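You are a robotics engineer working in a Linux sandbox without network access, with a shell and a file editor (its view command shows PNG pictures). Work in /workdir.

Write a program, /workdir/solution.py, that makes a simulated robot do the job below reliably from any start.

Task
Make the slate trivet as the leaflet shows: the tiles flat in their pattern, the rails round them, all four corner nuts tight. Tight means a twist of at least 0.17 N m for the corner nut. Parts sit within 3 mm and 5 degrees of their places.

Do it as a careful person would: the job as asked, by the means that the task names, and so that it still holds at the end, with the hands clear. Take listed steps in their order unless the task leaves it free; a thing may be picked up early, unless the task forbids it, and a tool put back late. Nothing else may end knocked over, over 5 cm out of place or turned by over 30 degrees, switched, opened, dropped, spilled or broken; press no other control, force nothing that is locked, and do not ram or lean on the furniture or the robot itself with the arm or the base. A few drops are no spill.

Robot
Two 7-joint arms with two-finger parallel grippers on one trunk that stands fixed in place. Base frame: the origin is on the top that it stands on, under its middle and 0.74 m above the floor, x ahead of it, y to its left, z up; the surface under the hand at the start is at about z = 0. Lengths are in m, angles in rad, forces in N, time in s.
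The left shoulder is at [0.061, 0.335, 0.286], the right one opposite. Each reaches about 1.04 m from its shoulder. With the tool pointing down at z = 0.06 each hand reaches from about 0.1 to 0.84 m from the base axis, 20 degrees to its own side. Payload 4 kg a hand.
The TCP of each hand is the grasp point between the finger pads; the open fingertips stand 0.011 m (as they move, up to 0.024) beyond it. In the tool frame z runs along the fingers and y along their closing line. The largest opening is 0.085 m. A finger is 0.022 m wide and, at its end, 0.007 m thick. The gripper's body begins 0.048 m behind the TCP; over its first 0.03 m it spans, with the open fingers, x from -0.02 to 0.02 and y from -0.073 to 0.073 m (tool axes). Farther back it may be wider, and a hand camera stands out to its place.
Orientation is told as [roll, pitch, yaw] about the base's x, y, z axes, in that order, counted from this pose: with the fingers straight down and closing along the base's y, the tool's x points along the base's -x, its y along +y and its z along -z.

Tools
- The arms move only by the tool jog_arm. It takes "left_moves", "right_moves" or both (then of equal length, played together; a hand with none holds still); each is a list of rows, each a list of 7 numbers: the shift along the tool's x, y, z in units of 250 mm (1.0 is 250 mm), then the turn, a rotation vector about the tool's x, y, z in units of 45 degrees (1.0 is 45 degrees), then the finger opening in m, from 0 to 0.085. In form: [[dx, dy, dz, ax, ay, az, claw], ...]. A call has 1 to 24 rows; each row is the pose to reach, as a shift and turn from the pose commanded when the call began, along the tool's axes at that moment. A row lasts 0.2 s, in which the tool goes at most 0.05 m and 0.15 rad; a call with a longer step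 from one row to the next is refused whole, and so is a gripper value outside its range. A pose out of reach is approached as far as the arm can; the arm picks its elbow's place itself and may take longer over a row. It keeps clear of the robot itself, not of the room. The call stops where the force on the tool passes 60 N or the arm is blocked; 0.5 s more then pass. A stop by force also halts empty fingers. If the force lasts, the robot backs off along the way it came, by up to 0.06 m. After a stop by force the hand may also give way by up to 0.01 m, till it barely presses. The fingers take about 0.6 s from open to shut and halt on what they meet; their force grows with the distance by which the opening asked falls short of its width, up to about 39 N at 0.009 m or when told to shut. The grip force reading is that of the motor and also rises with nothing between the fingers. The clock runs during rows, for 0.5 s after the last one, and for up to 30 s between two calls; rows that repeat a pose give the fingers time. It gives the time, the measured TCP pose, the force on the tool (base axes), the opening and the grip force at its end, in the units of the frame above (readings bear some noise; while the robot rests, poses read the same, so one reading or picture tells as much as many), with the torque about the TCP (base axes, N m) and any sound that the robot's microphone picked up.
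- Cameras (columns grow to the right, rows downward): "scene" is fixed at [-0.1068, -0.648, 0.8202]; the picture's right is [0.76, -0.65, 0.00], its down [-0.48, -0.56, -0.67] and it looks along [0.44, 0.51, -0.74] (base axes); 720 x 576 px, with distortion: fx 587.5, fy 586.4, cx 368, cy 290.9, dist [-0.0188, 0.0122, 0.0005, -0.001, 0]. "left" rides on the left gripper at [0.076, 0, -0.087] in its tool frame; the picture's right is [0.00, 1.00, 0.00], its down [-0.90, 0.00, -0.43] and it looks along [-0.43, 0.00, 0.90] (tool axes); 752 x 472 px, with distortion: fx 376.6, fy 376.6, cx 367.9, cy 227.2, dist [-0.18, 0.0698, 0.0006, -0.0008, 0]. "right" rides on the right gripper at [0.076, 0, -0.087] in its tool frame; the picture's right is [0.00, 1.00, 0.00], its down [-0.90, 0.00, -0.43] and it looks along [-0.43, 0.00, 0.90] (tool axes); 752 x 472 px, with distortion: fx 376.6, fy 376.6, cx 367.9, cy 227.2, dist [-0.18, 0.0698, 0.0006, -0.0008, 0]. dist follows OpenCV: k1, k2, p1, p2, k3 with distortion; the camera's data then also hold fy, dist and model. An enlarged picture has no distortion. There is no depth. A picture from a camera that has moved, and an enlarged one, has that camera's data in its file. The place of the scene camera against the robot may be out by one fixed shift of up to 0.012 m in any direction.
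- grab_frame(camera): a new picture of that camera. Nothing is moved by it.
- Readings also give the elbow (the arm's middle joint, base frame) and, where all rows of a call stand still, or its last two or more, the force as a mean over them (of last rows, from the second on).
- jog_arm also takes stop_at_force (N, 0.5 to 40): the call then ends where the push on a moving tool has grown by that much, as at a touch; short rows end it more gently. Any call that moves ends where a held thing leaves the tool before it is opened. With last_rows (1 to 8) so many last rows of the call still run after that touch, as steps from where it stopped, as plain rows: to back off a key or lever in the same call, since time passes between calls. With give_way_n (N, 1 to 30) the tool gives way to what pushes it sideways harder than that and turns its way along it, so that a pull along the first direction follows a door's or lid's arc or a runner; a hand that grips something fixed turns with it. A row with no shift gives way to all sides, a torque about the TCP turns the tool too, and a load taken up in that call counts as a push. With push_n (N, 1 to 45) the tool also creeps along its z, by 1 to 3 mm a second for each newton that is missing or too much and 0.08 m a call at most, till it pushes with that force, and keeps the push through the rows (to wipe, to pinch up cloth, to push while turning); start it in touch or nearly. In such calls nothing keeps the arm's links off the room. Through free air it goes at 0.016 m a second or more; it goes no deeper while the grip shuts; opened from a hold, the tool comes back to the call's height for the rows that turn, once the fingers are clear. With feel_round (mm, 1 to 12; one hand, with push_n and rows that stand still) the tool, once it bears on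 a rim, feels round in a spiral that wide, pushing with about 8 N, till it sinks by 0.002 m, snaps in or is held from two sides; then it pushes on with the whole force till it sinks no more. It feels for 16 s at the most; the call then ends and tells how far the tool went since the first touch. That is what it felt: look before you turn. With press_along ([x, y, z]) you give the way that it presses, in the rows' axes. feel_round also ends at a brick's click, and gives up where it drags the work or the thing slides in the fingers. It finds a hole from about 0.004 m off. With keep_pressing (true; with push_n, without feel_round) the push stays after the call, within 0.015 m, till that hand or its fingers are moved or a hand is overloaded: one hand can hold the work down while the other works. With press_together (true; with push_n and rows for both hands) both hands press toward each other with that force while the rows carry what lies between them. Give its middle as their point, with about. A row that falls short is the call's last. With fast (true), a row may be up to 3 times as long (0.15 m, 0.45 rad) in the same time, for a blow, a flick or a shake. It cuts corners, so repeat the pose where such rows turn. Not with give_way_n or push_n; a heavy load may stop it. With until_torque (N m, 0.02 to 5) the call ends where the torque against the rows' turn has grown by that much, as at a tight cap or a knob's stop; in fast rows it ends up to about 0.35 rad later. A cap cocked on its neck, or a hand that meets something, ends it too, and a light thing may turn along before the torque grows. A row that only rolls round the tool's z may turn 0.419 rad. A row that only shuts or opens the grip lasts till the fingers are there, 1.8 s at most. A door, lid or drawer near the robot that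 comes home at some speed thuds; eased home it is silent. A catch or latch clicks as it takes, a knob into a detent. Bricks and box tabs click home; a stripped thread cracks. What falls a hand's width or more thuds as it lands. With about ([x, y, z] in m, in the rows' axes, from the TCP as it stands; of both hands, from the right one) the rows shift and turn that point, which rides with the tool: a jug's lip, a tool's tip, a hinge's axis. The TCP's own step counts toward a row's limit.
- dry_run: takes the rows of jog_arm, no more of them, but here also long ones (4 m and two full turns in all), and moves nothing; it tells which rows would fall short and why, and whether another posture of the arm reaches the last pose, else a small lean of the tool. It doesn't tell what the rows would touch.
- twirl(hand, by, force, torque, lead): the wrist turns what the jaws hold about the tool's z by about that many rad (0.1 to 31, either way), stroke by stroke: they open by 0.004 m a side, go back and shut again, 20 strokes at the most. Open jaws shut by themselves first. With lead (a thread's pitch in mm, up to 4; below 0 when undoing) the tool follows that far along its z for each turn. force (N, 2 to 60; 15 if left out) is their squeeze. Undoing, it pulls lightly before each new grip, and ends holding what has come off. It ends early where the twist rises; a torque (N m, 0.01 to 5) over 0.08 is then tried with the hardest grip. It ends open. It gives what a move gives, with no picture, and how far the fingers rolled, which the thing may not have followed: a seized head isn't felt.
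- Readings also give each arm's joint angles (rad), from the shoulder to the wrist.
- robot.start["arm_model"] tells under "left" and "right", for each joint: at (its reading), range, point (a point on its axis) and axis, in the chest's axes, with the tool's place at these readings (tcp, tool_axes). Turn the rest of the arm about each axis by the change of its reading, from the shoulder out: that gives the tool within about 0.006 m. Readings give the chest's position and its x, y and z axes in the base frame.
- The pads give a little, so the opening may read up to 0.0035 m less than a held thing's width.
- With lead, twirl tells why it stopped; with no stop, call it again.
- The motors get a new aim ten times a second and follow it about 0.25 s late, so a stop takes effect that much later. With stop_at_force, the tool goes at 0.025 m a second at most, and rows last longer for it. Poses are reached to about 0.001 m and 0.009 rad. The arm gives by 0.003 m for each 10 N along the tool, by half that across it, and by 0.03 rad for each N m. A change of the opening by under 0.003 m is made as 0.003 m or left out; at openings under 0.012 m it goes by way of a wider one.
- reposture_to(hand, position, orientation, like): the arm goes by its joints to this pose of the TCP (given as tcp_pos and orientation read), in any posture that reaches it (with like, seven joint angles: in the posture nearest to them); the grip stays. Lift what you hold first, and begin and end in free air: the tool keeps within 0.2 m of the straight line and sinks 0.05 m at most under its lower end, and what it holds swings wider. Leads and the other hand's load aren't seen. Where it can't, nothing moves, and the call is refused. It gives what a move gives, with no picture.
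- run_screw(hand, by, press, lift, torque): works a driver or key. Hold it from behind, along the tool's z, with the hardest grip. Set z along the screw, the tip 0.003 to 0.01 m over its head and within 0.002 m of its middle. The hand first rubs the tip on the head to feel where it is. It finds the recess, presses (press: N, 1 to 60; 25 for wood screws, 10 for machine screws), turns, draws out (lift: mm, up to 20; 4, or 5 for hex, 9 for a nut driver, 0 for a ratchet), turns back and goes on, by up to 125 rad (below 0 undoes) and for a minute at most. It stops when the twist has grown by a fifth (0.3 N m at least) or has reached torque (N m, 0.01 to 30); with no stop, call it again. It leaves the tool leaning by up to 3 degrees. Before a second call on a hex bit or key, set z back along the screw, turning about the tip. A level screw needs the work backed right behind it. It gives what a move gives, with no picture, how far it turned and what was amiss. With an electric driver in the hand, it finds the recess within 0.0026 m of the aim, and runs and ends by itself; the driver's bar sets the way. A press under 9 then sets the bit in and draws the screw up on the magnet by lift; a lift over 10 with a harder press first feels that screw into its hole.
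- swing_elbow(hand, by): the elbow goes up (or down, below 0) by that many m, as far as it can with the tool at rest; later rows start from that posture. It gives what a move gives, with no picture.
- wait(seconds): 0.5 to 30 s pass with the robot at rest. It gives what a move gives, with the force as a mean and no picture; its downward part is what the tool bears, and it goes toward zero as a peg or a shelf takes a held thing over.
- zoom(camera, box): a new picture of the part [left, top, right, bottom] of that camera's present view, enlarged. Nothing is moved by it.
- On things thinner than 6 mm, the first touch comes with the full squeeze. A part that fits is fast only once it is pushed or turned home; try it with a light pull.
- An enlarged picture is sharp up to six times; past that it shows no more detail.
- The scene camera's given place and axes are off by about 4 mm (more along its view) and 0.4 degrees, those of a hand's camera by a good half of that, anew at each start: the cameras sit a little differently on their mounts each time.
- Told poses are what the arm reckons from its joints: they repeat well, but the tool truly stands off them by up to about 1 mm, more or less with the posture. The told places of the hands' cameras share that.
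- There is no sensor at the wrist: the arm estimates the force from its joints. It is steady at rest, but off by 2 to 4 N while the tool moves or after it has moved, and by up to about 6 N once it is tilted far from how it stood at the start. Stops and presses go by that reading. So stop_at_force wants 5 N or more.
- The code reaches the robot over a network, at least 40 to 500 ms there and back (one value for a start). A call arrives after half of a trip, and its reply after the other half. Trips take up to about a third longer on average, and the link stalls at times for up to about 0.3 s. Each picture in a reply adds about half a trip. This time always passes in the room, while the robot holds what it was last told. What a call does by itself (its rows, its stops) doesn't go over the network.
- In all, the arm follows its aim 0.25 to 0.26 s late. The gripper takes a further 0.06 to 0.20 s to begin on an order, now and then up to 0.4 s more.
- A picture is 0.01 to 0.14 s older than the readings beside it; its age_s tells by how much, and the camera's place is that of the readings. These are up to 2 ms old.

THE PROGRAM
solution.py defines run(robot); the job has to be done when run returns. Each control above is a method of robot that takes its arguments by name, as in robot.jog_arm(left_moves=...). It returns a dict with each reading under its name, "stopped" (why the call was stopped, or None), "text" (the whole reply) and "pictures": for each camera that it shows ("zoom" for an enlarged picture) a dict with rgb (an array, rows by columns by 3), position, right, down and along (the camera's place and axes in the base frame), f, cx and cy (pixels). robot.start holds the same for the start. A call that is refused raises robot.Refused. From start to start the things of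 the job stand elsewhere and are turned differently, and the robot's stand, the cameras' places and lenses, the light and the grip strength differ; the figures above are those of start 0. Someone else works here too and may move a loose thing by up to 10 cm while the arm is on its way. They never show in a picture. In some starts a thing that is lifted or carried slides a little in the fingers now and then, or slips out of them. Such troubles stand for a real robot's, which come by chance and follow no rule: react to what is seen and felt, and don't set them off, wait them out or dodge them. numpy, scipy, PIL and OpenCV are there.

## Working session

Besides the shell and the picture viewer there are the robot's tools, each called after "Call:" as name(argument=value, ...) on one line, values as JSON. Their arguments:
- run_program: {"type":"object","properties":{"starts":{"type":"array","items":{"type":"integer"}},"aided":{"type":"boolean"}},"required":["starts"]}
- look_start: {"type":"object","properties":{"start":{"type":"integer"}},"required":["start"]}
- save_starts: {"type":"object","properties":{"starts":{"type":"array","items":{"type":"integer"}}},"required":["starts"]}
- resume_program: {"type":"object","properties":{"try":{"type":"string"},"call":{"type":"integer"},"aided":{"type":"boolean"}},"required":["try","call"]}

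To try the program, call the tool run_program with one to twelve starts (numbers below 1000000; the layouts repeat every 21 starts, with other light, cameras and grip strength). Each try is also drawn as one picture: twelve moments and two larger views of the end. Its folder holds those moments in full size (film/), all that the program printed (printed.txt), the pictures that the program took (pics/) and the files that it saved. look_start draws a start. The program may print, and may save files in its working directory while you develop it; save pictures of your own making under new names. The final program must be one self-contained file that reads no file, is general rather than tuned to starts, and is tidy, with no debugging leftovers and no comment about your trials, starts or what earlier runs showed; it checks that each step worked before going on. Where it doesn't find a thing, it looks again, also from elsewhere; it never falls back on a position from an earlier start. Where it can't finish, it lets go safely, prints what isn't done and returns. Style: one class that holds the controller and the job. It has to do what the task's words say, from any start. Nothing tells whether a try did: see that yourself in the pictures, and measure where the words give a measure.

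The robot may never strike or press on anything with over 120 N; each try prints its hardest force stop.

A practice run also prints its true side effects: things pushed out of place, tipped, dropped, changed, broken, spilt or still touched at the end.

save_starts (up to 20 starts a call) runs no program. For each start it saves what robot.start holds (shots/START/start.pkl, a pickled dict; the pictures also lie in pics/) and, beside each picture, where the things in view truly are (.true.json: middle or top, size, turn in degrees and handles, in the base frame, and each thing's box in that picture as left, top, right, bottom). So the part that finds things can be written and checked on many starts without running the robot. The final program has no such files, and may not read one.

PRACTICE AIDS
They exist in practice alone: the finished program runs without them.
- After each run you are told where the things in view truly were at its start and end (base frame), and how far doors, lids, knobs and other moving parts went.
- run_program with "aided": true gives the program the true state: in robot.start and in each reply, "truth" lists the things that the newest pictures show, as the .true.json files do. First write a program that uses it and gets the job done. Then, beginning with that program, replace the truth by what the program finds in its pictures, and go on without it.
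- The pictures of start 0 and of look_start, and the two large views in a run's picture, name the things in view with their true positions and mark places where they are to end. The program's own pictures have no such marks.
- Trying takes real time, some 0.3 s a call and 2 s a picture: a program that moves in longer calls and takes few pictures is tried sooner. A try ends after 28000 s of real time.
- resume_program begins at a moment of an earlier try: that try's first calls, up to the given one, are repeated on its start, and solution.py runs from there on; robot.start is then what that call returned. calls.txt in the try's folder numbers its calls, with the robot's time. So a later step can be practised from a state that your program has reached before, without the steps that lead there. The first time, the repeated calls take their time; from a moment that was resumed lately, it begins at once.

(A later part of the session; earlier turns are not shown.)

```bash
cd /workdir && cat src/a_head.py
```

```text
"""Assemble the slate trivet of the leaflet with two arms and their hand cameras."""
import itertools
from contextlib import suppress
from types import SimpleNamespace as Item

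import cv2
import numpy as np
from scipy import ndimage
from scipy.linalg import eigvalsh
from scipy.optimize import least_squares, linprog
from scipy.spatial import Delaunay
from scipy.spatial.distance import cdist
from scipy.spatial.transform import Rotation

HANDS = ("left", "right")
TURN = 2 * np.pi

# The kit (m). Board axes: x along its length, origin in the middle of its top.
BOARD_LENGTH, BOARD_WIDTH, BOARD_HEIGHT, SLAB_HEIGHT = 0.276, 0.192, 0.020, 0.0163
FIELD_X, FIELD_Y = 0.112, 0.070
STUD_X, STUD_Y, STUD_HEIGHT, STUD_RADIUS, STUD_PLAY = 0.125, 0.083, 0.029, 0.003, 0.0007
TILE_HEIGHT, TILE_INSET = 0.012, 0.0007
RAIL_WIDTH, RAIL_HEIGHT, LAP_LENGTH, HOLE_RADIUS = 0.026, 0.016, 0.0265, 0.0037
NUT_RADIUS, NUT_HEAD, NUT_COLLAR, COLLAR_RADIUS, BORE_RADIUS = 0.0127, 0.010, 0.004, 0.0075, 0.0033
NUT_HEIGHT, NUT_WIDTH, THREAD_LENGTH, THREAD_PITCH = NUT_HEAD + NUT_COLLAR, 0.024, 0.006, 0.001
BEVEL = 0.00015
PAGE_WIDTH, PAGE_HEIGHT, PAGE_LEAN, STAND_DEPTH = 0.420, 0.306, 0.51, 0.2
SHELF_DEPTH, SHELF_HEIGHT = 0.185, 0.63
PAGE_DRAWINGS = list(itertools.product((-0.134, 0, 0.134), (0.046, 0.131, 0.218)))

# The robot (m, rad).
WIDE_OPEN, DRAG_OPENING, PUSH_OPENING, FINGER_HALF, HAND_LENGTH = 0.085, 0.014, 0.03, 0.011, 0.310
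ROW_SHIFT, ROW_TURN, MOST_ROWS = 0.04, 0.13, 24
ROW_UNITS = np.repeat([0.25, np.pi / 4], 3)
TOOL_DOWN = np.diag([-1.0, 1.0, -1.0, 1.0])
TRAVEL_HEIGHT, TURNING_TILT = 0.062, 1.0
TILTS = (0, 0.25, -0.25, 0.5, -0.5, 0.7, -0.7, 0.9, 1.1)


# ---------------------------------------------------------------- poses

def pose(x=0.0, y=0.0, z=0.0, yaw=0.0):
    c, s = np.cos(yaw), np.sin(yaw)
    return np.array([[c, -s, 0, x], [s, c, 0, y], [0, 0, 1, z], [0, 0, 0, 1.0]])


def screw(six):
    """The pose with this shift and rotation vector."""
    out = np.eye(4)
    out[:3, :3] = Rotation.from_rotvec(six[3:]).as_matrix()
    out[:3, 3] = six[:3]
    return out


def unscrew(frame):
    return np.r_[frame[:3, 3], Rotation.from_matrix(frame[:3, :3]).as_rotvec()]


def inverse(frame):
    out = np.eye(4)
    out[:3, :3] = frame[:3, :3].T
    out[:3, 3] = -frame[:3, :3].T @ frame[:3, 3]
    return out


def carry(frame, points):
    return np.asarray(points) @ frame[:3, :3].T + frame[:3, 3]


def heading(frame):
    return np.arctan2(frame[1, 0], frame[0, 0])


def wrap(angle, period=TURN):
    return (angle + period / 2) % period - period / 2


def unit(vectors):
    return vectors / np.maximum(np.linalg.norm(vectors, axis=-1, keepdims=True), 1e-12)


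def levelled(frame, z=None):
    return pose(frame[0, 3], frame[1, 3], frame[2, 3] if z is None else z, heading(frame))


def raised(frame, by):
    return pose(z=by) @ frame


def drawn_back(tools, by):
    return tools @ pose(z=-by)


def askew(frame):
    return frame[2, 2] < np.cos(0.06)


def tilted(angle):
    """A tool that points down, tipped about its closing line toward its camera's side."""
    return TOOL_DOWN @ screw([0, 0, 0, 0, angle, 0])


# ---------------------------------------------------------------- shapes

EDGE, LINE, RIM = range(3)
UP, DOWN = np.array([0, 0, 1.0]), np.array([0, 0, -1.0])
QUARTER_TURN = screw([0, 0, 0, 0, -np.pi / 2, 0])


def rectangle(x0, x1, y0, y1):
    return np.array([[x0, y0], [x1, y0], [x1, y1], [x0, y1]], float)


def circle(x, y, radius, corners):
    angles = np.arange(corners) * TURN / corners
    return np.c_[x + radius * np.cos(angles), y + radius * np.sin(angles)]


def prism(outline, bottom, top):
    """A convex solid over a counter-clockwise outline, with its bounding planes."""
    along = unit(np.roll(outline, -1, 0) - outline)
    outward = np.c_[along[:, 1], -along[:, 0], np.zeros(len(along))]
    normals = np.vstack([outward, [0, 0, 1], [0, 0, -1]])
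    offsets = np.r_[(outward[:, :2] * outline).sum(1), top, -bottom]
    corners = np.vstack([np.c_[outline, np.full(len(outline), z)] for z in (bottom, top)])
    return Item(outline=outline, bottom=bottom, top=top, normals=normals, offsets=offsets, corners=corners)


def placed(solid, frame):
    normals = solid.normals @ frame[:3, :3].T
    return Item(normals=normals, offsets=solid.offsets + normals @ frame[:3, 3], corners=carry(frame, solid.corners))


def outside(solid, points):
    """How far points are outside a convex solid at least (below 0 inside)."""
    return (points @ solid.normals.T - solid.offsets).max(-1)


def hides(solid, points, eye, grow=0.0):
    """Which lines of sight from the points to the eye pass through the solid."""
    near = points @ solid.normals.T - solid.offsets - grow
    far = solid.normals @ eye - solid.offsets - grow
    crossing = near / np.where(np.abs(near - far) < 1e-12, 1e-12, near - far)
    enter = np.where((near > 0) & (far <= 0), crossing, 0).max(1)
    leave = np.where((near <= 0) & (far > 0), crossing, 1).min(1)
    return (enter < leave) & ~((near > 0) & (far > 0)).any(1)


def gaps(solids, others, shifts=np.zeros((1, 3))):
    """The least gap between solids and others for each shift (below 0 if they overlap); headroom counts fourfold."""
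    least, reach = np.full(len(shifts), 0.05), np.abs(shifts).max() * 1.5 + 0.05
    for solid, other in itertools.product(solids, others):
        normals = np.vstack([other.normals, -solid.normals])
        normals = normals * np.where(np.abs(normals[:, 2:]) > 0.99, 4, 1)
        apart = (solid.corners @ normals.T).min(0) - (other.corners @ normals.T).max(0)
        if apart.max() < reach:
            least = np.minimum(least, (apart + shifts @ normals.T).max(1))
    return least


def free_ways(solid, others, shifts):
    """Along which shifts a solid slides without running into others."""
    free = np.ones(len(shifts), bool)
    for other in others:
        allowed = min(0.0, gaps([solid], [other])[0]) - 0.0002
        for share in (0.03, 0.1, 0.2, 0.35, 0.5, 0.65, 0.8, 1.0):
            free &= gaps([solid], [other], share * shifts) > allowed
    return free


def level_grid(reach, step):
    steps = np.arange(-round(reach / step), round(reach / step) + 1) * step
    return np.dstack(np.meshgrid(steps, steps, [0.0])).reshape(-1, 3)


def strokes(a, b, spacing, face, other, role, trim=0.0012):
    """Short pieces of the edge a-b between two faces: middle, direction, half length, normals, role."""
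    a, b = np.array([a, b], float) - BEVEL * (face + other) * (role == EDGE)
    length = np.linalg.norm(b - a)
    trim = min(trim, 0.15 * length)
    count = max(1, int(round((length - 2 * trim) / spacing)))
    half = (length - 2 * trim) / count / 2
    along = (b - a) / length
    return [np.r_[a + along * (trim + (2 * k + 1) * half), along, half, face, other, role] for k in range(count)]


def shape(solids, spacing, extra=(), uprights=True, plain=False):
    """Solids together with the pieces of their edges that lie on the outside; a plain shape has one even colour."""
    rows = []
    for solid in solids:
        count = len(solid.outline)
        own = []
        for k in range(count):
            a, b, side = solid.outline[k], solid.outline[(k + 1) % count], solid.normals[k]
            own += strokes([*a, solid.top], [*b, solid.top], spacing, UP, side, EDGE)
            own += strokes([*a, solid.bottom], [*b, solid.bottom], spacing, DOWN, side, EDGE)
            if uprights:
                own += strokes([*b, solid.bottom], [*b, solid.top], 0.02, solid.normals[(k + 1) % count], side, EDGE)
        rows += [row for row in own if all(outside(other, row[:3]) > 2 * BEVEL for other in solids if other is not solid)]
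    widest = max(solids, key=lambda solid: np.ptp(solid.outline[:, 0]))
    return Item(solids=solids, edges=np.array(rows + list(extra)), outline=widest.outline, top=solids[-1].top,
                body=prism(widest.outline, solids[0].bottom, solids[-1].top), plain=plain)


def joined(pieces):
    """One model out of several, each given with its pose."""
    edges, solids = [], []
    for model, frame in pieces:
        rows = model.edges.copy()
        rows[:, :3] = carry(frame, rows[:, :3])
        for first in (3, 7, 10):
            rows[:, first:first + 3] = rows[:, first:first + 3] @ frame[:3, :3].T
        edges.append(rows)
        solids += [placed(solid, frame) for solid in model.solids]
    return Item(edges=np.vstack(edges), solids=solids, plain=False)


def rim(x, y, z, radius):
    ring = circle(x, y, radius / np.cos(np.pi / 12), 12)
    return [row for a, b in zip(ring, np.roll(ring, -1, 0)) for row in strokes([*a, z], [*b, z], 1, UP, UP, RIM, 0.0003)]


def rail_shape(length, lap_on_top):
    half, side, middle = length / 2, RAIL_WIDTH / 2, length / 2 - LAP_LENGTH
    low, high = (0, RAIL_HEIGHT / 2), (RAIL_HEIGHT / 2, RAIL_HEIGHT)
    whole, inner = rectangle(-half, half, -side, side), rectangle(-middle, middle, -side, side)
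    solids = [prism(inner if lap_on_top else whole, *low), prism(whole if lap_on_top else inner, *high)]
    top = RAIL_HEIGHT if lap_on_top else RAIL_HEIGHT / 2
    return shape(solids, 0.007, rim(half - side, 0, top, HOLE_RADIUS) + rim(side - half, 0, top, HOLE_RADIUS))


def nut_shape(bottom):
    """A nut's head at this height, with the mouth of its bore: on the head, or on the collar of an upturned one."""
    head = prism(circle(0, 0, NUT_RADIUS, 24), bottom, bottom + NUT_HEAD)
    return shape([head], 1, rim(0, 0, NUT_HEIGHT, BORE_RADIUS), uprights=False)


def tipped_nut_shape():
    """A nut that stands on its rim, its collar toward -x."""
    half = NUT_HEAD / 2
    collar, head = prism(circle(0, 0, COLLAR_RADIUS, 12), half, half + NUT_COLLAR), prism(circle(0, 0, NUT_RADIUS, 24), -half, half)
    nut = joined([(shape([head, collar], 1), pose(z=NUT_RADIUS) @ QUARTER_TURN)])
    model = shape([prism(rectangle(-half - NUT_COLLAR, half, -NUT_RADIUS, NUT_RADIUS), 0, 1.5 * NUT_RADIUS)], 1)
    model.edges, model.solids = nut.edges, [prism(rectangle(-half, half, -half, half), 0, BEVEL)] + nut.solids
    return model


def standing_shape(tile, side):
    """A tile that stands on one of its sides, its faces toward x; a pointed one has its outline and top below the point."""
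    normal, half = tile.body.normals[side], TILE_HEIGHT / 2
    frame = pose(-half, 0, tile.body.offsets[side])
    frame[:3, :3] = UP, np.cross(UP, normal), -normal
    model = joined([(tile, frame)])
    solid = model.solids[0]
    (_, left, _), (_, right, height) = solid.corners.min(0), solid.corners.max(0)
    model.top = 0.6 * height if tile is CORNER else height
    line, foot = np.linspace((0, left, model.top), (0, right, model.top)), rectangle(-half, half, left, right)
    model.outline = rectangle(-half, half, *line[outside(solid, line) < BEVEL][[0, -1], 1])
    model.body, model.solids = prism(foot, 0, height), [prism(foot, 0, BEVEL), solid]
    return model


def board_shape():
    a, h = FIELD_Y, FIELD_Y / 2
    lines = [((a, 0), (h, h)), ((h, h), (0, a)), ((0, a), (-h, h)), ((-h, h), (-a, 0)), ((0, 0), (h, h)),
             ((0, 0), (-h, h)), ((a, 0), (a, a)), ((a, 0), (a, -a)), ((a, 0), (FIELD_X, 0))]
    marks = [row for sign in (1, -1) for p, q in np.array(lines) * sign
             for row in strokes([*p, 0], [*q, 0], 0.007, UP, UP, LINE, 0.004)]
    slab = prism(rectangle(-BOARD_LENGTH / 2, BOARD_LENGTH / 2, -BOARD_WIDTH / 2, BOARD_WIDTH / 2), -SLAB_HEIGHT, 0)
    return shape([slab], 0.010, marks)


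def page_shape():
    xs, ys = np.linspace(-0.201, 0.201, 4), np.linspace(0.007, 0.2735, 4)
    lines = [((x, ys[0]), (x, ys[-1])) for x in xs] + [((xs[0], y), (xs[-1], y)) for y in ys]
    rows = [row for p, q in lines for row in strokes([*p, 0], [*q, 0], 0.02, UP, UP, LINE)]
    return Item(edges=np.array(rows), solids=[], plain=False)


SQUARE_HALF = FIELD_Y / np.sqrt(8) - TILE_INSET
END_HALF_X, END_HALF_Y = (FIELD_X - FIELD_Y) / 2 - TILE_INSET, FIELD_Y / 2 - TILE_INSET
CORNER_LEG, CORNER_CLIP = FIELD_Y - TILE_INSET * (2 + np.sqrt(2)), 0.004
CORNER_MIDDLE = CORNER_LEG / 3
CORNER_OUTLINE = np.array([[CORNER_CLIP, 0], [CORNER_LEG - CORNER_CLIP, 0], [CORNER_LEG - CORNER_CLIP, CORNER_CLIP],
                           [CORNER_CLIP, CORNER_LEG - CORNER_CLIP], [0, CORNER_LEG - CORNER_CLIP],
                           [0, CORNER_CLIP]]) - CORNER_MIDDLE
SQUARE, END, CORNER = (shape([prism(outline, 0, TILE_HEIGHT)], 0.006, plain=True) for outline in (
    rectangle(-SQUARE_HALF, SQUARE_HALF, -SQUARE_HALF, SQUARE_HALF),
    rectangle(-END_HALF_X, END_HALF_X, -END_HALF_Y, END_HALF_Y), CORNER_OUTLINE))
NUT, BOARD, PAGE = nut_shape(NUT_COLLAR), board_shape(), page_shape()
STUDS = [prism(circle(x, y, STUD_RADIUS, 8), 0, STUD_HEIGHT) for x in (STUD_X, -STUD_X) for y in (STUD_Y, -STUD_Y)]
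FRAMED_BOARD = prism(BOARD.outline, -BOARD_HEIGHT, RAIL_HEIGHT)
PAGE_MOUNTING = screw([0, 0, 0.003, np.pi / 2 - PAGE_LEAN, 0, 0])
PAGE_TOP = PAGE_HEIGHT * PAGE_MOUNTING[1:3, 1]
LEAFLET = placed(prism(np.array([[0, 0], [STAND_DEPTH, 0], PAGE_TOP + (0.004, 0), PAGE_TOP]),
                       -PAGE_WIDTH / 2, PAGE_WIDTH / 2), np.eye(4)[[2, 0, 1, 3]])
WALL = prism(rectangle(-3, 3, 0, 1), -1, 3)


def kind(model, period, width, grips, tips=0.002, tilt=0.5, release=0.0005, touches=((0, 0),)):
    """A kind of part.

    period: the turn after which it looks the same (0 for a round one); width: the opening that holds it;
    grips: x, y and yaw of the fingers on it; tips: their height over its bottom; tilt: how far the tool may lean
    when it lays the part; release: how high over its seat it is let go; touches: where fingertips can drag it.
    """
    return Item(shape=model, period=period, width=width, grips=grips, tips=tips, tilt=tilt, release=release,
                touches=touches)


# A rail is held so that the camera looks down on the hole at one end.
CORNER_GRIP = (CORNER_LEG + CORNER_CLIP) / 4 - CORNER_MIDDLE
SQUARE_KIND = kind(SQUARE, np.pi / 2, 2 * SQUARE_HALF, [(0, 0, 0)])
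END_KIND = kind(END, np.pi, 2 * END_HALF_X, [(0, 0, np.pi / 2)])
KINDS = {
    "long rail": kind(rail_shape(BOARD_LENGTH, False), np.pi, RAIL_WIDTH, [(-0.06, 0, 0)], 0.005, 0.25, 0.002,
                      [(0, 0), (0.09, 0), (-0.09, 0)]),
    "short rail": kind(rail_shape(BOARD_WIDTH, True), np.pi, RAIL_WIDTH, [(-0.01, 0, 0)], 0.008, 0.0, 0.0055,
                       [(0, 0), (0.06, 0), (-0.06, 0)]),
    "orange tile": SQUARE_KIND,
    "green tile": SQUARE_KIND,
    "beige tile": kind(CORNER, TURN, (CORNER_LEG - CORNER_CLIP) / np.sqrt(2),
                       [(CORNER_GRIP, CORNER_GRIP, yaw) for yaw in (0.75 * np.pi, -0.25 * np.pi)],
                       touches=[(-0.0025, -0.0025)]),
    "grey tile": END_KIND,
    "black tile": END_KIND,
    "nut": kind(NUT, 0.0, NUT_WIDTH, [(0, 0, 0)], tilt=0.0, release=THREAD_LENGTH),
    "upturned nut": kind(nut_shape(0), 0.0, NUT_WIDTH, [(0, 0, 0)], tilt=0.0),
    "tipped nut": kind(tipped_nut_shape(), TURN, NUT_WIDTH, [(0, 0, 0)], 0.004, 0.0),
}
# A nut that has fallen may lie in any of these ways, a quarter turn apart; each with the height of its head's middle.
NUT_LIES = {"upturned nut": NUT_HEAD / 2, "tipped nut": NUT_RADIUS, "nut": NUT_COLLAR + NUT_HEAD / 2}
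# A tile that has fallen may stand on a side: for each kind, the sides of its outline that differ.
SIDES = {"orange tile": [0], "green tile": [0], "beige tile": [0, 2], "grey tile": [0, 1], "black tile": [0, 1]}
STANDING = {f"{name} on side {side}": kind(standing_shape(KINDS[name].shape, side), TURN, TILE_HEIGHT, [])
            for name, sides in SIDES.items() for side in sides}
KINDS.update(STANDING)


def family(name):
    return "nut" if name in NUT_LIES else name.split(" on ")[0]


def leaflet_steps():
    """The leaflet's steps in their order, each with the seats of its parts in board axes."""
    corner, half, end = FIELD_Y - TILE_INSET - CORNER_MIDDLE, FIELD_Y / 2, (FIELD_X + FIELD_Y) / 2
    steps = [[("long rail", pose(0, STUD_Y))],
             [("orange tile", pose(0, half, 0, np.pi / 4))],
             [("green tile", pose(half, 0, 0, np.pi / 4))],
             [("beige tile", pose(corner, corner, 0, np.pi)), ("beige tile", pose(corner, -corner, 0, np.pi / 2))],
             [("black tile", pose(end, half))],
             [("grey tile", pose(end, -half))],
             [("short rail", pose(STUD_X, 0, 0, np.pi / 2))],
             [("nut", pose(STUD_X, y, RAIL_HEIGHT)) for y in (STUD_Y, -STUD_Y)]]
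    return [[empty_seat(name, pose(yaw=turn) @ place) for turn in (0, np.pi) for name, place in step] for step in steps]


def empty_seat(name, place):
    """A part's place and the pose that is aimed at; how it was laid, and how often that was redone or has failed.

    End tiles are first laid clear of the short rails, and the first of a pair against the long rail to leave room.
    """
    aside = {"black tile": pose(-0.0005, 0.001), "grey tile": pose(-0.0005)}.get(name, pose())
    return Item(name=name, place=place, frame=place @ aside, laid=None, done=False, rounds=0, failures=0)


def loose_part(name, frame):
    """A part that lies about, how far away it was last seen from, and how often it has been slid or reached for."""
    return Item(name=name, frame=frame, distance=np.inf, slides=0, reaches=0, pressed=False)


def body(name, frame):
    return placed(KINDS[name].shape.body, frame)


def resting(name, frame, solids, margin):
    """How a part at this place comes to rest on the table and on solids; its underside counts wider by the margin."""
    underside = KINDS[name].shape.solids[0]
    points = level_grid(np.abs(underside.outline).max() + 0.004, 0.002)
    points = points[outside(prism(underside.outline, -1, 1), points) < margin]
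    feet, heights = carry(levelled(frame, 0), points), np.zeros(len(points))
    for solid in solids:
        upward = solid.normals[:, 2] > 0.1
        tops = ((solid.offsets[upward] - feet @ solid.normals[upward].T) / solid.normals[upward, 2]).min(1)
        heights = np.maximum(heights, tops * (outside(solid, feet + np.outer(tops, UP)) < 1e-6))
    along, across, z = linprog(UP, -points - UP, -heights, bounds=(None, None)).x
    return levelled(frame, z) @ screw([0, 0, 0, np.arctan(across), -np.arctan(along), 0])


def nearest_turn(name, frame, reference):
    """Of a part's poses that look the same, the one that is turned most like the reference."""
    period, turn = KINDS[name].period, heading(inverse(frame) @ reference)
    return frame @ pose(yaw=turn - wrap(turn, period) if period else turn)


def like_turns(name):
    """The turns after which a part looks the same."""
    return np.array([pose(yaw=turn) for turn in np.arange(0, TURN - 0.01, KINDS[name].period or TURN / 16)])


def ways_to_hold(name, most_tilt):
    """Tool poses in a part's axes: one row for each way to hold it, with all its turns that look the same."""
    sort = KINDS[name]
    return np.array([[turn @ pose(x, y, sort.tips, yaw)
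                      @ pose(-FINGER_HALF * np.sin(np.clip(tilt, -0.55, 0.55)), 0, FINGER_HALF * abs(np.sin(tilt)))
                      @ tilted(tilt) @ pose(z=-tip_length(sort.width)) for turn in like_turns(name)]
                     for x, y, yaw in sort.grips for tilt in TILTS if abs(tilt) <= most_tilt])


def quarter_turn(name):
    """How a nut lies after a quarter turn, and the tool's poses in its axes before and after, the fingers clear of the table."""
    lies = list(NUT_LIES)
    turned = lies[lies.index(name) + 1]
    before, after = NUT_LIES[name], NUT_LIES[turned]
    x, z = 0.0015 + FINGER_HALF * np.array([np.cos(TURNING_TILT), np.sin(TURNING_TILT)]) - (after, before)
    tool = pose(x, 0, z) @ tilted(TURNING_TILT) @ pose(z=-tip_length(NUT_WIDTH))
    return turned, pose(z=before) @ tool, pose(z=after) @ QUARTER_TURN @ tool


def tip_length(opening):
    """How far the fingertips stand beyond the TCP: they swing on links."""
    return 0.0243 - 0.0574 * (1 - np.sqrt(1 - (opening / 0.1148 - 0.1) ** 2))


def finger_solids(tool, opening):
    """Pad and holder of each finger."""
    tip, solids = tip_length(opening), []
    for sign in (1, -1):
        for half, inner, outer, front in ((FINGER_HALF, 0, 0.007, tip), (0.0072, 0.007, 0.0132, tip - 0.006)):
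            y0, y1 = sorted((sign * (opening / 2 + inner), sign * (opening / 2 + outer)))
            solids.append(placed(prism(rectangle(-half, half, y0, y1), tip - 0.038, front), tool))
    return solids
```

```bash
cd /workdir && cat src/c_find.py; cat tmp/devrun.py; cat tmp/devstand.py
```

```text
# ---------------------------------------------------------------- finding things

# Lowest and highest tones of each thing against the bare table.
COLOURS = {name: np.array(ranges).T for name, ranges in {
    "table": [(-0.5, 0.25), (-0.08, 0.1), (-0.05, 0.05)],
    "board": [(-0.65, -0.1), (0.36, 0.68), (0.12, 0.28)],
    "long rail": [(-1.6, -0.3), (0.25, 0.95), (0.22, 0.65)],
    "short rail": [(-1.6, -0.3), (0.25, 0.95), (0.22, 0.65)],
    "orange tile": [(-0.85, -0.25), (0.55, 1.1), (0.29, 0.52)],
    "green tile": [(-1.2, -0.15), (-0.2, 0.05), (-0.35, -0.11)],
    "beige tile": [(-0.6, 0.05), (0.14, 0.31), (0.02, 0.13)],
    "grey tile": [(-0.62, -0.2), (-0.18, -0.045), (-0.05, 0.03)],
    "black tile": [(-2.2, -0.72), (-0.15, 0.08), (-0.05, 0.07)],
    "nut": [(-1.7, 0.5), (0.3, 1.5), (-0.05, 0.38)],
}.items()}


def likeness(name, tones):
    low, high = COLOURS[family(name)]
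    return np.clip(np.minimum(tones - low, high - tones) / (0.2, 0.065, 0.05) + 1, 0, 1).min(-1)


def table_tint(view):
    """The tones of the bare table: the least warm of the bright colours in the picture."""
    tones = view.tones[::4, ::4][view.blocked[::4, ::4] == 0]
    tones = tones[tones[:, 0] > np.percentile(tones[:, 0], 95) - 0.4]
    return np.median(tones[np.abs(tones[:, 1] - np.percentile(tones[:, 1], 15)) < 0.08], 0)


def lighting(tones):
    """How bright the bare table would be where the table or the board shows these tones."""
    return tones[..., 0] + 0.35 * np.clip(tones[..., 1] / 0.5, 0, 1)


def chart(view, z, middle, radius, cell):
    """A picture laid out on the level z as seen from straight above, in tones against the table."""
    steps = np.arange(-radius, radius, cell)
    points = np.dstack(np.meshgrid(middle[0] + steps, middle[1] + steps, [z]))
    pixels = project(view, points)
    seen = in_sight(view, pixels) & (unit(view.frame[:3, 3] - points)[..., 2] > 0.3)
    tones = sample(cv2.GaussianBlur(view.tones, (0, 0), 0.8), pixels) - view.tint.astype(np.float32)
    window = np.ones((2 * int(0.04 / cell) + 1,) * 2, np.uint8)
    light = cv2.dilate(np.where(seen, lighting(tones), -9).astype(np.float32), window)
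    light = cv2.erode(np.where(seen, light, 9).astype(np.float32), window)
    bare = (seen & (np.abs(tones[..., 1]) < 0.1) & (tones[..., 0] > light - 0.1)).astype(np.float32)
    size = (int(0.12 / cell),) * 2
    tones[..., 1:] -= cv2.blur(tones[..., 1:] * bare[..., None], size) / (cv2.blur(bare, size)[..., None] + 0.05)
    tones[..., 0] -= np.maximum(light, -1.0)
    return Item(points=points, tones=tones, seen=seen, cell=cell)


def best_places(plan, evidence, model, period, band, least):
    """Poses, best first, where the evidence fills a model's outline and is lacking round it."""
    size = np.linalg.norm(model.outline, axis=1).max()
    steps = np.arange(-int((size + band) / plan.cell) - 1, int((size + band) / plan.cell) + 2) * plan.cell
    grid, column = np.dstack(np.meshgrid(steps, steps, [0.0])), prism(model.outline, -1, 1)
    yaws = np.linspace(0, period, max(1, int(period * size / (0.7 * band))), endpoint=False)
    best, best_yaw = np.full(evidence.shape, -1.0, np.float32), np.zeros(evidence.shape)
    for yaw in yaws:
        distance = outside(placed(column, pose(yaw=yaw)), grid)
        inner, outer = distance < -0.15 * band, (distance > 0.3 * band) & (distance < 1.2 * band)
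        kernel = (inner / inner.sum() - outer / outer.sum()).astype(np.float32)
        score = cv2.filter2D(evidence.astype(np.float32), -1, kernel, borderType=cv2.BORDER_CONSTANT)
        best_yaw[score > best] = yaw
        best = np.maximum(best, score)
    peaks = np.argwhere((best > least) & (best >= ndimage.maximum_filter(best, int(0.025 / plan.cell))))
    peaks = sorted(map(tuple, peaks), key=lambda peak: -best[peak])
    return [pose(*plan.points[peak][:2], 0, best_yaw[peak]) for peak in peaks[:8]]


def colour_fit(view, name, frame):
    """How well a part's top has its colour, how far that runs on past a side, and how bare its surroundings are."""
    model = KINDS[name].shape
    outline, normals = model.outline, model.body.normals[:-2, :2]
    middles = (outline + np.roll(outline, -1, 0)) / 2

    def tones_at(points, z):
        pixels = project(view, carry(frame, np.c_[points, np.full(len(points), z)]))
        return sample(view.tones, pixels[None])[0] - view.tint, in_sight(view, pixels)

    ring, seen = tones_at(np.vstack([p + d * normals for p in (outline, middles) for d in (0.014, 0.024)]), 0)
    top, shown = tones_at(np.vstack([f * p for p in (outline, middles) for f in (0.45, 0.6, 0.75)]), model.top)
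    if seen.sum() < 4 or shown.sum() < 4:
        return 0.0, 1.0, 0.0
    white = np.array([np.percentile(lighting(ring[seen]), 70), 0, 0])
    bare = np.maximum(likeness("table", ring[seen] - white), likeness("board", ring[seen] - white))
    beyond = [tones_at(middles + 0.008 * normals, z) for z in (0, model.top)]
    spill = np.min([likeness(name, tones - white) * visible for tones, visible in beyond], 0)
    return likeness(name, top[shown] - white).mean(), spill.max(), bare.mean() * (white[0] > -0.9)


def hue_fit(view, name, frame):
    """How much of a part's top has its hue, however bright it is; from close by, colours may look paler."""
    model = KINDS[name].shape
    ring = np.vstack([model.outline, (model.outline + np.roll(model.outline, -1, 0)) / 2])
    points = np.vstack([np.c_[share * ring, np.full(len(ring), model.top)] for share in (0.45, 0.6, 0.75)])
    pixels = project(view, carry(frame, points))
    tones = sample(view.tones, pixels[None])[0][in_sight(view, pixels)] - view.tint
    tones[:, 0] = COLOURS[family(name)][:, 0].mean()
    return max(likeness(name, tones * (1, gain, gain)).mean() for gain in (1, 1.4)) if len(tones) else 0.0


def find_parts(view, names, middle, radius):
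    """The parts of these kinds that lie on the table within a square round the middle."""
    plan, found = chart(view, 0.008, middle, radius, 0.002), []
    for name in names:
        kind = KINDS[name]
        size = np.abs(kind.shape.outline).max()
        slack = (max(0.003, 0.08 * size), 0.003, 0.0005, 0, 0, min(0.08, 0.002 / size) if kind.period else 0)
        for guess in best_places(plan, likeness(name, plan.tones) * plan.seen, kind.shape, kind.period, 0.009, 0.42):
            result = fit(view, kind.shape, guess, slack)
            if result.whole < 0.85:
                continue
            # Bottom edges may be lost in a shadow, and glare may wash out the colour of wood and brass.
            share = max(result.share, result.good[result.edges[:, 9] > 0.99].mean())
            match, spill, bare = colour_fit(view, name, result.frame)
            match = max(match, 0.7 * (result.share > 0.95 and not kind.shape.plain))
            merit = share * result.whole * match * min(1.0, bare / 0.8) * (1 - 0.5 * spill)
            if share > (0.65 if kind.shape.plain else 0.87) and merit > 0.5:
                found.append((merit + 3 * size, loose_part(name, levelled(result.frame, 0))))
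    kept = []
    for _, part in sorted(found, key=lambda pair: -pair[0]):
        if not any(overlap(part, other) for other in kept):
            kept.append(part)
    return kept


def stray_places(view, name, level, middle, radius, things):
    """Where on a level the colour of a part shows, though other things (name and solid) should show there."""
    sort, eye = KINDS[name], view.frame[:3, 3]
    plan = chart(view, level + 0.8 * sort.shape.top, middle, radius, 0.002)
    ground = eye + (plan.points - eye) * eye[2] / (eye[2] - plan.points[0, 0, 2])
    expected = 0.6 * likeness("table", plan.tones)
    for other, solid in things:
        covered = hides(solid, ground.reshape(-1, 3), eye).reshape(expected.shape)
        alike = np.array_equal(COLOURS[family(other)], COLOURS[family(name)])
        expected[covered] = 1 if alike else 0.6 * likeness(other, plan.tones[covered])
    evidence = likeness(name, plan.tones) * (1 - expected) * plan.seen
    return [raised(place, level) for place in best_places(plan, evidence, sort.shape, sort.period, 0.009, 0.25)[:4]]


def apart(part, other):
    return np.linalg.norm(part.frame[:2, 3] - other.frame[:2, 3])


def overlap(part, other):
    """Whether the middle of one of two parts lies within the other."""
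    return any(outside(placed(prism(KINDS[a.name].shape.outline, -1, 1), levelled(a.frame)), b.frame[:3, 3]) < 0.003
               for a, b in ((part, other), (other, part)))


def fit_together(views, model, guess, slack, mounting):
    """Fit a thing that stands on the table to several pictures: its place and how many edges bear it out.

    The model's pose is the place times its mounting.
    """
    spread = np.array([0.01, 0.01, 0.05])
    fits = [(view, fit(view, model, guess @ mounting, slack)) for view in views]
    fits = [(view, result) for view, result in fits if result.share > 0.45]

    def moved(change):
        return guess @ pose(change[0], change[1], 0, change[2])

    def misfit(change):
        rows = [view.trust * misses(view, result, moved(change) @ mounting) for view, result in fits]
        return np.concatenate(rows + [change / spread])

    change = least_squares(misfit, np.zeros(3), x_scale=spread, loss="soft_l1").x
    return moved(change), sum(view.trust * result.share ** 2 * result.seen for view, result in fits)


def find_board(views):
    """The pose of the bare board; None if it isn't seen."""
    plans = [chart(view, BOARD_HEIGHT, (0.35, 0), 0.6, 0.004) for view in views]
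    weights = [plan.seen * view.trust for plan, view in zip(plans, views)]
    evidence = sum((2 * likeness("board", plan.tones) - 1) * weight for plan, weight in zip(plans, weights))
    found = [fit_together(views, BOARD, guess, (0.007, 0.007, 0, 0, 0, 0.04), pose(z=BOARD_HEIGHT))
             for guess in best_places(plans[0], evidence / (sum(weights) + 0.05), BOARD, np.pi, 0.014, 0.6)]
    place, support = max(found, key=lambda pair: pair[1], default=(None, 0))
    return raised(place, BOARD_HEIGHT) if support > 25 else None


def drawing_score(views, stances):
    """For each x, y and yaw of the leaflet, how many drawings on white paper are seen where they should be."""
    cell = [(0, 0), (0.02, 0.01), (-0.02, 0.01), (0.02, -0.01), (-0.02, -0.01),
            (0.058, -0.02), (-0.058, -0.02), (0.058, 0.005), (-0.058, 0.005)]
    right, back, up = carry(PAGE_MOUNTING, [(x + dx, y + dy, 0) for x, y in PAGE_DRAWINGS for dx, dy in cell]).T
    x, y, yaw = stances.T[:, :, None]
    points = np.stack([x + right * np.cos(yaw) - back * np.sin(yaw), y + right * np.sin(yaw) + back * np.cos(yaw),
                       up + 0 * x], -1)
    total = 0
    for view in views:
        pixels = project(view, points).reshape(len(stances), -1, len(cell), 2)
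        seen, tones = in_sight(view, pixels), sample(view.tones, pixels) - view.tint
        white = tones[..., 0] - 1.5 * np.abs(tones[..., 1])
        paper = np.where(seen[..., 5:], white[..., 5:], 1).min(2)
        ink = (np.clip((paper[..., None] - white[..., :5]) / 0.25 - 0.4, -0.5, 1) * seen[..., :5]).mean(2)
        total = total + (np.where(paper > -0.9, ink, -0.3) * seen[..., 5:].mean(2) ** 0.5).sum(1)
    return total


def find_leaflet(views, board):
    """The middle of the leaflet's foot (y toward its back) along a side of the board; None if it isn't seen."""
    dice = np.random.default_rng(0)
    along, back, turn = dice.uniform((-0.25, 0.09, -0.35), (0.25, 0.28, 0.35), (16000, 3)).T
    side = dice.choice([-1, 1], len(along))
    feet = carry(board, np.c_[along, back * side, 0 * along])
    stances = np.c_[feet[:, :2], heading(board) + turn + np.pi * (side < 0)]
    for spread in np.outer((1, 1, 0.5, 0.25), (0.01, 0.01, 0.04)):
        stances = stances[np.argsort(-drawing_score(views, stances))[:100]]
        stances = np.vstack([stances, stances.repeat(20, 0) + dice.normal(size=(2000, 3)) * spread])
    scores = drawing_score(views, stances)
    if scores.max() < 4:
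        return None
    x, y, yaw = stances[scores.argmax()]
    return fit_together(views, PAGE, pose(x, y, 0, yaw), (0.007, 0.003, 0.006, 0.008, 0.025, 0.012), PAGE_MOUNTING)[0]


def find_wall(views, leaflet):
    """The foot of the wall behind the leaflet (y into it), where the bright table ends; None if it isn't seen."""
    turns, depths = np.arange(-0.25, 0.25, 0.008), np.arange(0.16, 0.34, 0.004)
    grid = np.dstack(np.meshgrid(np.arange(-0.7, 0.7, 0.008), depths, [0.0]))
    scores = np.zeros((len(turns), len(depths) - 4))
    for view, (k, turn) in itertools.product(views, enumerate(turns)):
        pixels = project(view, carry(leaflet @ pose(yaw=turn), grid))
        tones, seen = sample(view.tones, pixels) - view.tint, in_sight(view, pixels)
        drop = tones[:-4, :, 0] - np.minimum(tones[3:-1, :, 0], tones[4:, :, 0])
        table = (np.abs(tones[:-4, :, 1]) < 0.15) & (tones[:-4, :, 0] > -1.0)
        scores[k] += (np.clip(drop / 0.25 - 0.6, -0.6, 1) * table * seen[:-4] * seen[4:]).sum(1)
    k, row = np.unravel_index(scores.argmax(), scores.shape)
    return leaflet @ pose(yaw=turns[k]) @ pose(y=depths[row + 2]) if scores.max() > 15 else None
import pickle, os, json, time, traceback


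class Dev(TrivetMaker):
    count = 0
    detours = 0

    def call(self, control, **arguments):
        self.count += 1
        reply = super().call(control, **arguments)
        slim = {k: v for k, v in reply.items() if k != "pictures"}
        slim["pictures"] = {c: {k: v for k, v in p.items() if k != "rgb"} for c, p in reply.get("pictures", {}).items()}
        with open("replies.pkl", "ab") as f:
            pickle.dump((self.count, control, arguments, slim), f)
        return reply

    def say(self, text):
        super().say(f"[{self.count}] {text}")

    def checkpoint(self):
        state = {k: v for k, v in vars(self).items() if k not in ("robot", "find_room", "prepare", "troubles")}
        state["readings"] = {k: v for k, v in self.readings.items() if k not in ("pictures", "truth")}
        os.makedirs("state", exist_ok=True)
        pickle.dump(state, open(f"state/{self.count}.pkl", "wb"))

    def advance(self):
        self.checkpoint()
        return super().advance()


def run(robot):
    if "arm_model" in robot.start and robot.start["clock"] < 0.01:
        return Dev(robot).work()
    job = Dev.__new__(Dev)
    vars(job).update(pickle.load(open(open("/workdir/tmp/resume.txt").read().strip(), "rb")))
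    job.robot, job.troubles = robot, (RuntimeError, ValueError, robot.Refused)
    job.readings.update(robot.start)
    for seat, new in zip(job.seats, sum(leaflet_steps(), [])):
        seat.place = new.place
    job.find_room = job.prepare = lambda: None
    job.work()
exec(open('/workdir/tmp/devrun.py').read().split("def run(robot)")[0])


class Stand(Dev):
    def stand_up(self, name):
        ways = ways_to_hold(name, 1.1)
        ways = ways[[k for k in range(len(ways)) if TILTS[k % len(TILTS)] == 0.9]].reshape(-1, 4, 4)
        options = []
        for arm in self.arms:
            for part in self.known(name):
                costs = self.handling(arm, name, [part.frame], ways[None])[0].ravel()
                options += [(c, arm, part, g) for c, g in zip(costs, ways) if np.isfinite(c) and self.finger_room(part, g)]
        _, arm, part, grip = min(options, key=lambda o: o[0])
        self.pick(Item(arm=arm, part=part, grip=grip, relay=False))
        if not arm.load:
            return
        sites = self.free_places(name, 30, 0.06)
        tools = np.array([sites @ pose(z=z) @ tilted(0.9 - np.pi / 2) for z in (0.04, 0.12)])
        goal = tools[0, self.easiest([arm], tools, 0.07)[1]]
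        goal = raised(goal, -body(name, goal @ inverse(arm.load.grip)).corners[:, 2].min())
        self.travel(arm, raised(goal, 0.07))
        self.move(arm, raised(goal, 0.015))
        self.lower(arm, goal[2, 3] - 0.006, 6)
        part = self.let_go(arm, levelled(goal @ inverse(arm.load.grip), 0))
        self.set_claw(arm, 0.085)
        self.lift(arm, 0.09)
        self.forget(part)
        self.lost = part
        self.say(f"STOOD {name} at {part.frame[:3, 3]}")
        self.todo.pop(0)
        self.busy = name

    def advance(self):
        if self.busy and not self.lost and sum(p.name == self.busy for p in self.known(self.busy)) >= self.wanted(self.busy):
            self.say(f"FLAT AGAIN {self.busy} {[p.frame[:2, 3].round(3) for p in self.known(self.busy)]}")
            self.busy = None
            self.rounds += 1
            return
        if not self.busy:
            self.checkpoint()
            return self.stand_up(self.todo[0])
        for seat in self.seats:
            seat.done = seat.name != self.busy
        self.say(f"known {[(p.name, p.frame[:3, 3].round(4), round(float(heading(p.frame)), 2)) for p in self.known(self.busy) if p.name != self.busy]}")
        if not self.lost and len(self.known(self.busy)) < self.wanted(self.busy):
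            self.checkpoint()
            return self.survey([self.busy], self.odds, 4)
        return super().advance()

    def work(self):
        self.find_room()
        self.prepare()
        self.todo, self.busy, self.rounds = ["black tile", "orange tile", "grey tile", "green tile", "beige tile"], None, 0
        for k in range(5):
            try:
                self.persist(self.advance, lambda: self.rounds > k, 5)
            except RuntimeError as e:
                self.say(e)
                self.busy, self.rounds = None, k + 1
        self.take_stock()


def run(robot):
    Stand(robot).work()
```

```bash
cd /workdir && cat runs/037_start14/printed.txt | head -60; ls runs/037_start14/state; cat tmp/rp.py
```

```text
  101.7 s  [41] STOOD black tile at [0.21709209 0.22883841 0.        ]
  101.7 s  [41] known []
  104.0 s  [43] known [('black tile on side 0', array([ 0.2181,  0.2232, -0.    ]), -1.51)]
  118.8 s  [49] known []
  120.7 s  [51] FLAT AGAIN black tile [array([ 0.508, -0.403]), array([0.22 , 0.181])]
  144.0 s  [63] STOOD orange tile at [ 0.15729029 -0.02533466  0.        ]
  144.0 s  [63] known []
  146.2 s  [65] known [('orange tile on side 0', array([ 0.1641, -0.026 , -0.    ]), -0.08)]
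  158.4 s  [71] known []
  160.3 s  [73] FLAT AGAIN orange tile [array([0.095, 0.213]), array([ 0.194, -0.028])]
  184.0 s  [85] STOOD grey tile at [0.2571993  0.34472984 0.        ]
  184.0 s  [85] known []
  187.4 s  [87] known [('grey tile on side 0', array([0.2651, 0.3533, 0.012 ]), 1.31)]
  201.2 s  [93] known []
  202.9 s  [95] known [('grey tile on side 0', array([0.2697, 0.3484, 0.012 ]), 1.25)]
  216.4 s  [101] known []
  218.8 s  [103] known [('grey tile on side 0', array([0.2698, 0.3483, 0.012 ]), 1.25)]
  232.4 s  [109] known []
  234.1 s  [111] known [('grey tile on side 0', array([0.2694, 0.3483, 0.012 ]), 1.25)]
  247.4 s  [117] known []
  249.0 s  [119] known [('grey tile on side 0', array([0.2698, 0.3483, 0.012 ]), 1.25)]
  264.2 s  [125] known []
  266.2 s  [127] known [('grey tile on side 0', array([0.2696, 0.3484, 0.012 ]), 1.25)]
  281.6 s  [133] known []
  283.3 s  [135] known [('grey tile on side 0', array([0.2696, 0.3483, 0.012 ]), 1.25)]
  297.2 s  [141] known []
  299.0 s  [143] known [('grey tile on side 0', array([0.2693, 0.3483, 0.012 ]), 1.25)]
  313.0 s  [149] known []
  314.7 s  [151] known [('grey tile on side 0', array([0.2699, 0.3482, 0.012 ]), 1.25)]
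  328.8 s  [157] known []
  330.5 s  [159] known [('grey tile on side 0', array([0.2696, 0.3483, 0.012 ]), 1.25)]
  344.4 s  [165] known []
  346.1 s  [167] known [('grey tile on side 0', array([0.2694, 0.3483, 0.012 ]), 1.25)]
  359.6 s  [173] known []
  361.2 s  [175] known [('grey tile on side 0', array([0.2693, 0.3483, 0.012 ]), 1.25)]
  375.4 s  [181] known []
  377.1 s  [183] known [('grey tile on side 0', array([0.2694, 0.3483, 0.012 ]), 1.25)]
  391.0 s  [189] known []
  392.7 s  [191] known [('grey tile on side 0', array([0.2696, 0.3481, 0.012 ]), 1.25)]
  406.2 s  [197] known []
  407.9 s  [199] known [('grey tile on side 0', array([0.2695, 0.3482, 0.012 ]), 1.25)]
  421.9 s  [205] known []
  423.5 s  [207] known [('grey tile on side 0', array([0.2696, 0.3482, 0.012 ]), 1.25)]
  437.1 s  [213] known []
  438.7 s  [215] known [('grey tile on side 0', array([0.2696, 0.3481, 0.012 ]), 1.25)]
  451.5 s  [221] known []
  453.2 s  [223] known [('grey tile on side 0', array([0.2696, 0.3482, 0.012 ]), 1.25)]
  466.0 s  [229] known []
  467.8 s  [231] known [('grey tile on side 0', array([0.2696, 0.3483, 0.012 ]), 1.25)]
  480.7 s  [237] known []
  482.5 s  [239] known [('grey tile on side 0', array([0.2696, 0.3484, 0.012 ]), 1.25)]
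  495.4 s  [245] known []
  497.6 s  [247] known [('grey tile on side 0', array([0.2696, 0.3483, 0.012 ]), 1.25)]
  511.9 s  [253] known []
  514.3 s  [255] known [('grey tile on side 0', array([0.2698, 0.3482, 0.012 ]), 1.25)]
  528.4 s  [261] known []
  530.1 s  [263] known [('grey tile on side 0', array([0.2696, 0.3485, 0.012 ]), 1.25)]
  544.9 s  [269] known []
  547.7 s  [271] known [('grey tile on side 0', array([0.2645, 0.3525, 0.012 ]), 1.29)]
  561.9 s  [277] known []
1000.pkl
101.pkl
1011.pkl
1022.pkl
103.pkl
1032.pkl
1042.pkl
1053.pkl
1063.pkl
1073.pkl
1083.pkl
109.pkl
1095.pkl
1105.pkl
111.pkl
1114.pkl
1124.pkl
1130.pkl
1134.pkl
1136.pkl
1142.pkl
1154.pkl
1156.pkl
1164.pkl
117.pkl
1175.pkl
1181.pkl
1183.pkl
1188.pkl
119.pkl
1200.pkl
1206.pkl
1211.pkl
1219.pkl
1222.pkl
1230.pkl
1232.pkl
1237.pkl
1239.pkl
1242.pkl
125.pkl
1251.pkl
1259.pkl
1261.pkl
1268.pkl
127.pkl
1273.pkl
133.pkl
135.pkl
141.pkl
143.pkl
149.pkl
151.pkl
157.pkl
159.pkl
165.pkl
167.pkl
173.pkl
175.pkl
181.pkl
183.pkl
189.pkl
191.pkl
197.pkl
199.pkl
205.pkl
207.pkl
213.pkl
215.pkl
221.pkl
223.pkl
229.pkl
231.pkl
237.pkl
239.pkl
245.pkl
247.pkl
253.pkl
255.pkl
261.pkl
263.pkl
269.pkl
271.pkl
277.pkl
279.pkl
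28.pkl
285.pkl
287.pkl
293.pkl
295.pkl
301.pkl
303.pkl
309.pkl
311.pkl
317.pkl
319.pkl
325.pkl
327.pkl
333.pkl
335.pkl
341.pkl
343.pkl
349.pkl
351.pkl
357.pkl
359.pkl
365.pkl
367.pkl
373.pkl
375.pkl
381.pkl
383.pkl
389.pkl
391.pkl
397.pkl
399.pkl
405.pkl
407.pkl
41.pkl
413.pkl
415.pkl
421.pkl
423.pkl
429.pkl
43.pkl
431.pkl
437.pkl
439.pkl
445.pkl
447.pkl
453.pkl
455.pkl
461.pkl
463.pkl
469.pkl
471.pkl
477.pkl
479.pkl
485.pkl
487.pkl
49.pkl
493.pkl
495.pkl
501.pkl
503.pkl
509.pkl
51.pkl
511.pkl
517.pkl
519.pkl
525.pkl
527.pkl
533.pkl
535.pkl
541.pkl
543.pkl
549.pkl
551.pkl
558.pkl
560.pkl
571.pkl
583.pkl
592.pkl
596.pkl
602.pkl
611.pkl
617.pkl
622.pkl
624.pkl
626.pkl
629.pkl
63.pkl
639.pkl
648.pkl
65.pkl
651.pkl
655.pkl
666.pkl
678.pkl
689.pkl
698.pkl
709.pkl
71.pkl
720.pkl
73.pkl
730.pkl
740.pkl
750.pkl
759.pkl
769.pkl
780.pkl
790.pkl
800.pkl
812.pkl
823.pkl
834.pkl
843.pkl
85.pkl
857.pkl
868.pkl
87.pkl
878.pkl
887.pkl
902.pkl
913.pkl
924.pkl
93.pkl
935.pkl
945.pkl
95.pkl
958.pkl
969.pkl
978.pkl
987.pkl
exec(open('/workdir/tmp/dev.py').read())
exec(compile(open(SRC+'/e_job.py').read(),'e_job.py','exec'))
def rundir(r): return glob.glob(f'/workdir/runs/{int(r):03d}_*' if str(r).isdigit() else '/workdir/runs/%03d_start%s'%(int(r.split('_')[0]),r.split('_')[1]))[0]
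def replies(r):
    out={};last={};f=open(rundir(r)+'/replies.pkl','rb')
    while True:
        try: c,k,a,d=pickle.load(f);last={**last,**d};out[c]=(k,a,last)
        except EOFError: break
    pics=[p for p in sorted(glob.glob(rundir(r)+'/pics/*.png'),key=lambda p:int(os.path.basename(p).split('_')[0])) if not os.path.basename(p).startswith('000')]
    grabs=[(c,cam) for c in out for cam in out[c][2]['pictures']]
    for (c,cam),p in zip(grabs[::-1],pics[::-1]): out[c][2]['pictures'][cam]['file']=p
    return out
def withpics(d):
    d=dict(d);d['pictures']={c:{**p,'rgb':np.array(Image.open(p['file']).convert('RGB'))} for c,p in d['pictures'].items()};return d
def listing(R,a,b):
    for c in range(a,b+1):
        if c not in R: continue
        k,arg,d=R[c];h=arg.get('hand') or arg.get('camera') or ('left' if 'left_moves' in arg else 'right');h=h if h in HANDS else 'left'
        rows=arg.get(h+'_moves',[]);o={x:y for x,y in arg.items() if 'moves' not in x and x not in('hand','camera','like','position','orientation')}
        print(c,'%.1f'%d['clock'],k[:4],h[0],len(rows),o or '',show(tool_of(d,h)@TOOL_DOWN),'op %.4f gf %.0f'%(d[h+'_opening'],d[h+'_grip_force']),'F',np.round(d[h+'_ft_force'],1),'Tz %.2f'%d[h+'_torque'][2],d['stopped'] or '',[os.path.basename(p.get('file','')) for p in d['pictures'].values()] or '')
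class Dev(TrivetMaker): pass
import __main__
__main__.Dev=Dev
class Replay:
    class Refused(Exception): pass
    class Diverged(BaseException): pass
    def __init__(s,R,count,strict=True): s.R=R;s.count=count;s.strict=strict
    def __getattr__(s,k):
        def f(**a):
            s.count+=1
            if s.count not in s.R or s.R[s.count][0]!=k: raise s.Diverged(s.count)
            return withpics(s.R[s.count][2])
        return f
def state(r,c,cls=None):
    cs=sorted(int(os.path.basename(p)[:-4]) for p in glob.glob(rundir(r)+'/state/*.pkl'));c=max(x for x in cs if x<=c)
    j=(cls or Dev).__new__(cls or Dev);vars(j).update(pickle.load(open(rundir(r)+f'/state/{c}.pkl','rb')));return j
def replay(r,c,R=None,cls=None):
    j=state(r,c,cls);j.robot=Replay(R or replies(r),j.count);return j
def step(j):
    try: j.advance()
    except RuntimeError as e: print('mishap',e)
    except Replay.Diverged as e: print('diverged at',e)
FITS=[]
_fit=fit
def fit(view,model,frame,slack,blockers=()):
    r=_fit(view,model,frame,slack,blockers);FITS.append((view,model,r,frame));return r
if __name__=='__main__' and len(sys.argv)==4 and sys.argv[0].endswith('rp.py'): listing(replies(sys.argv[1]),int(sys.argv[2]),int(sys.argv[3]))
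```

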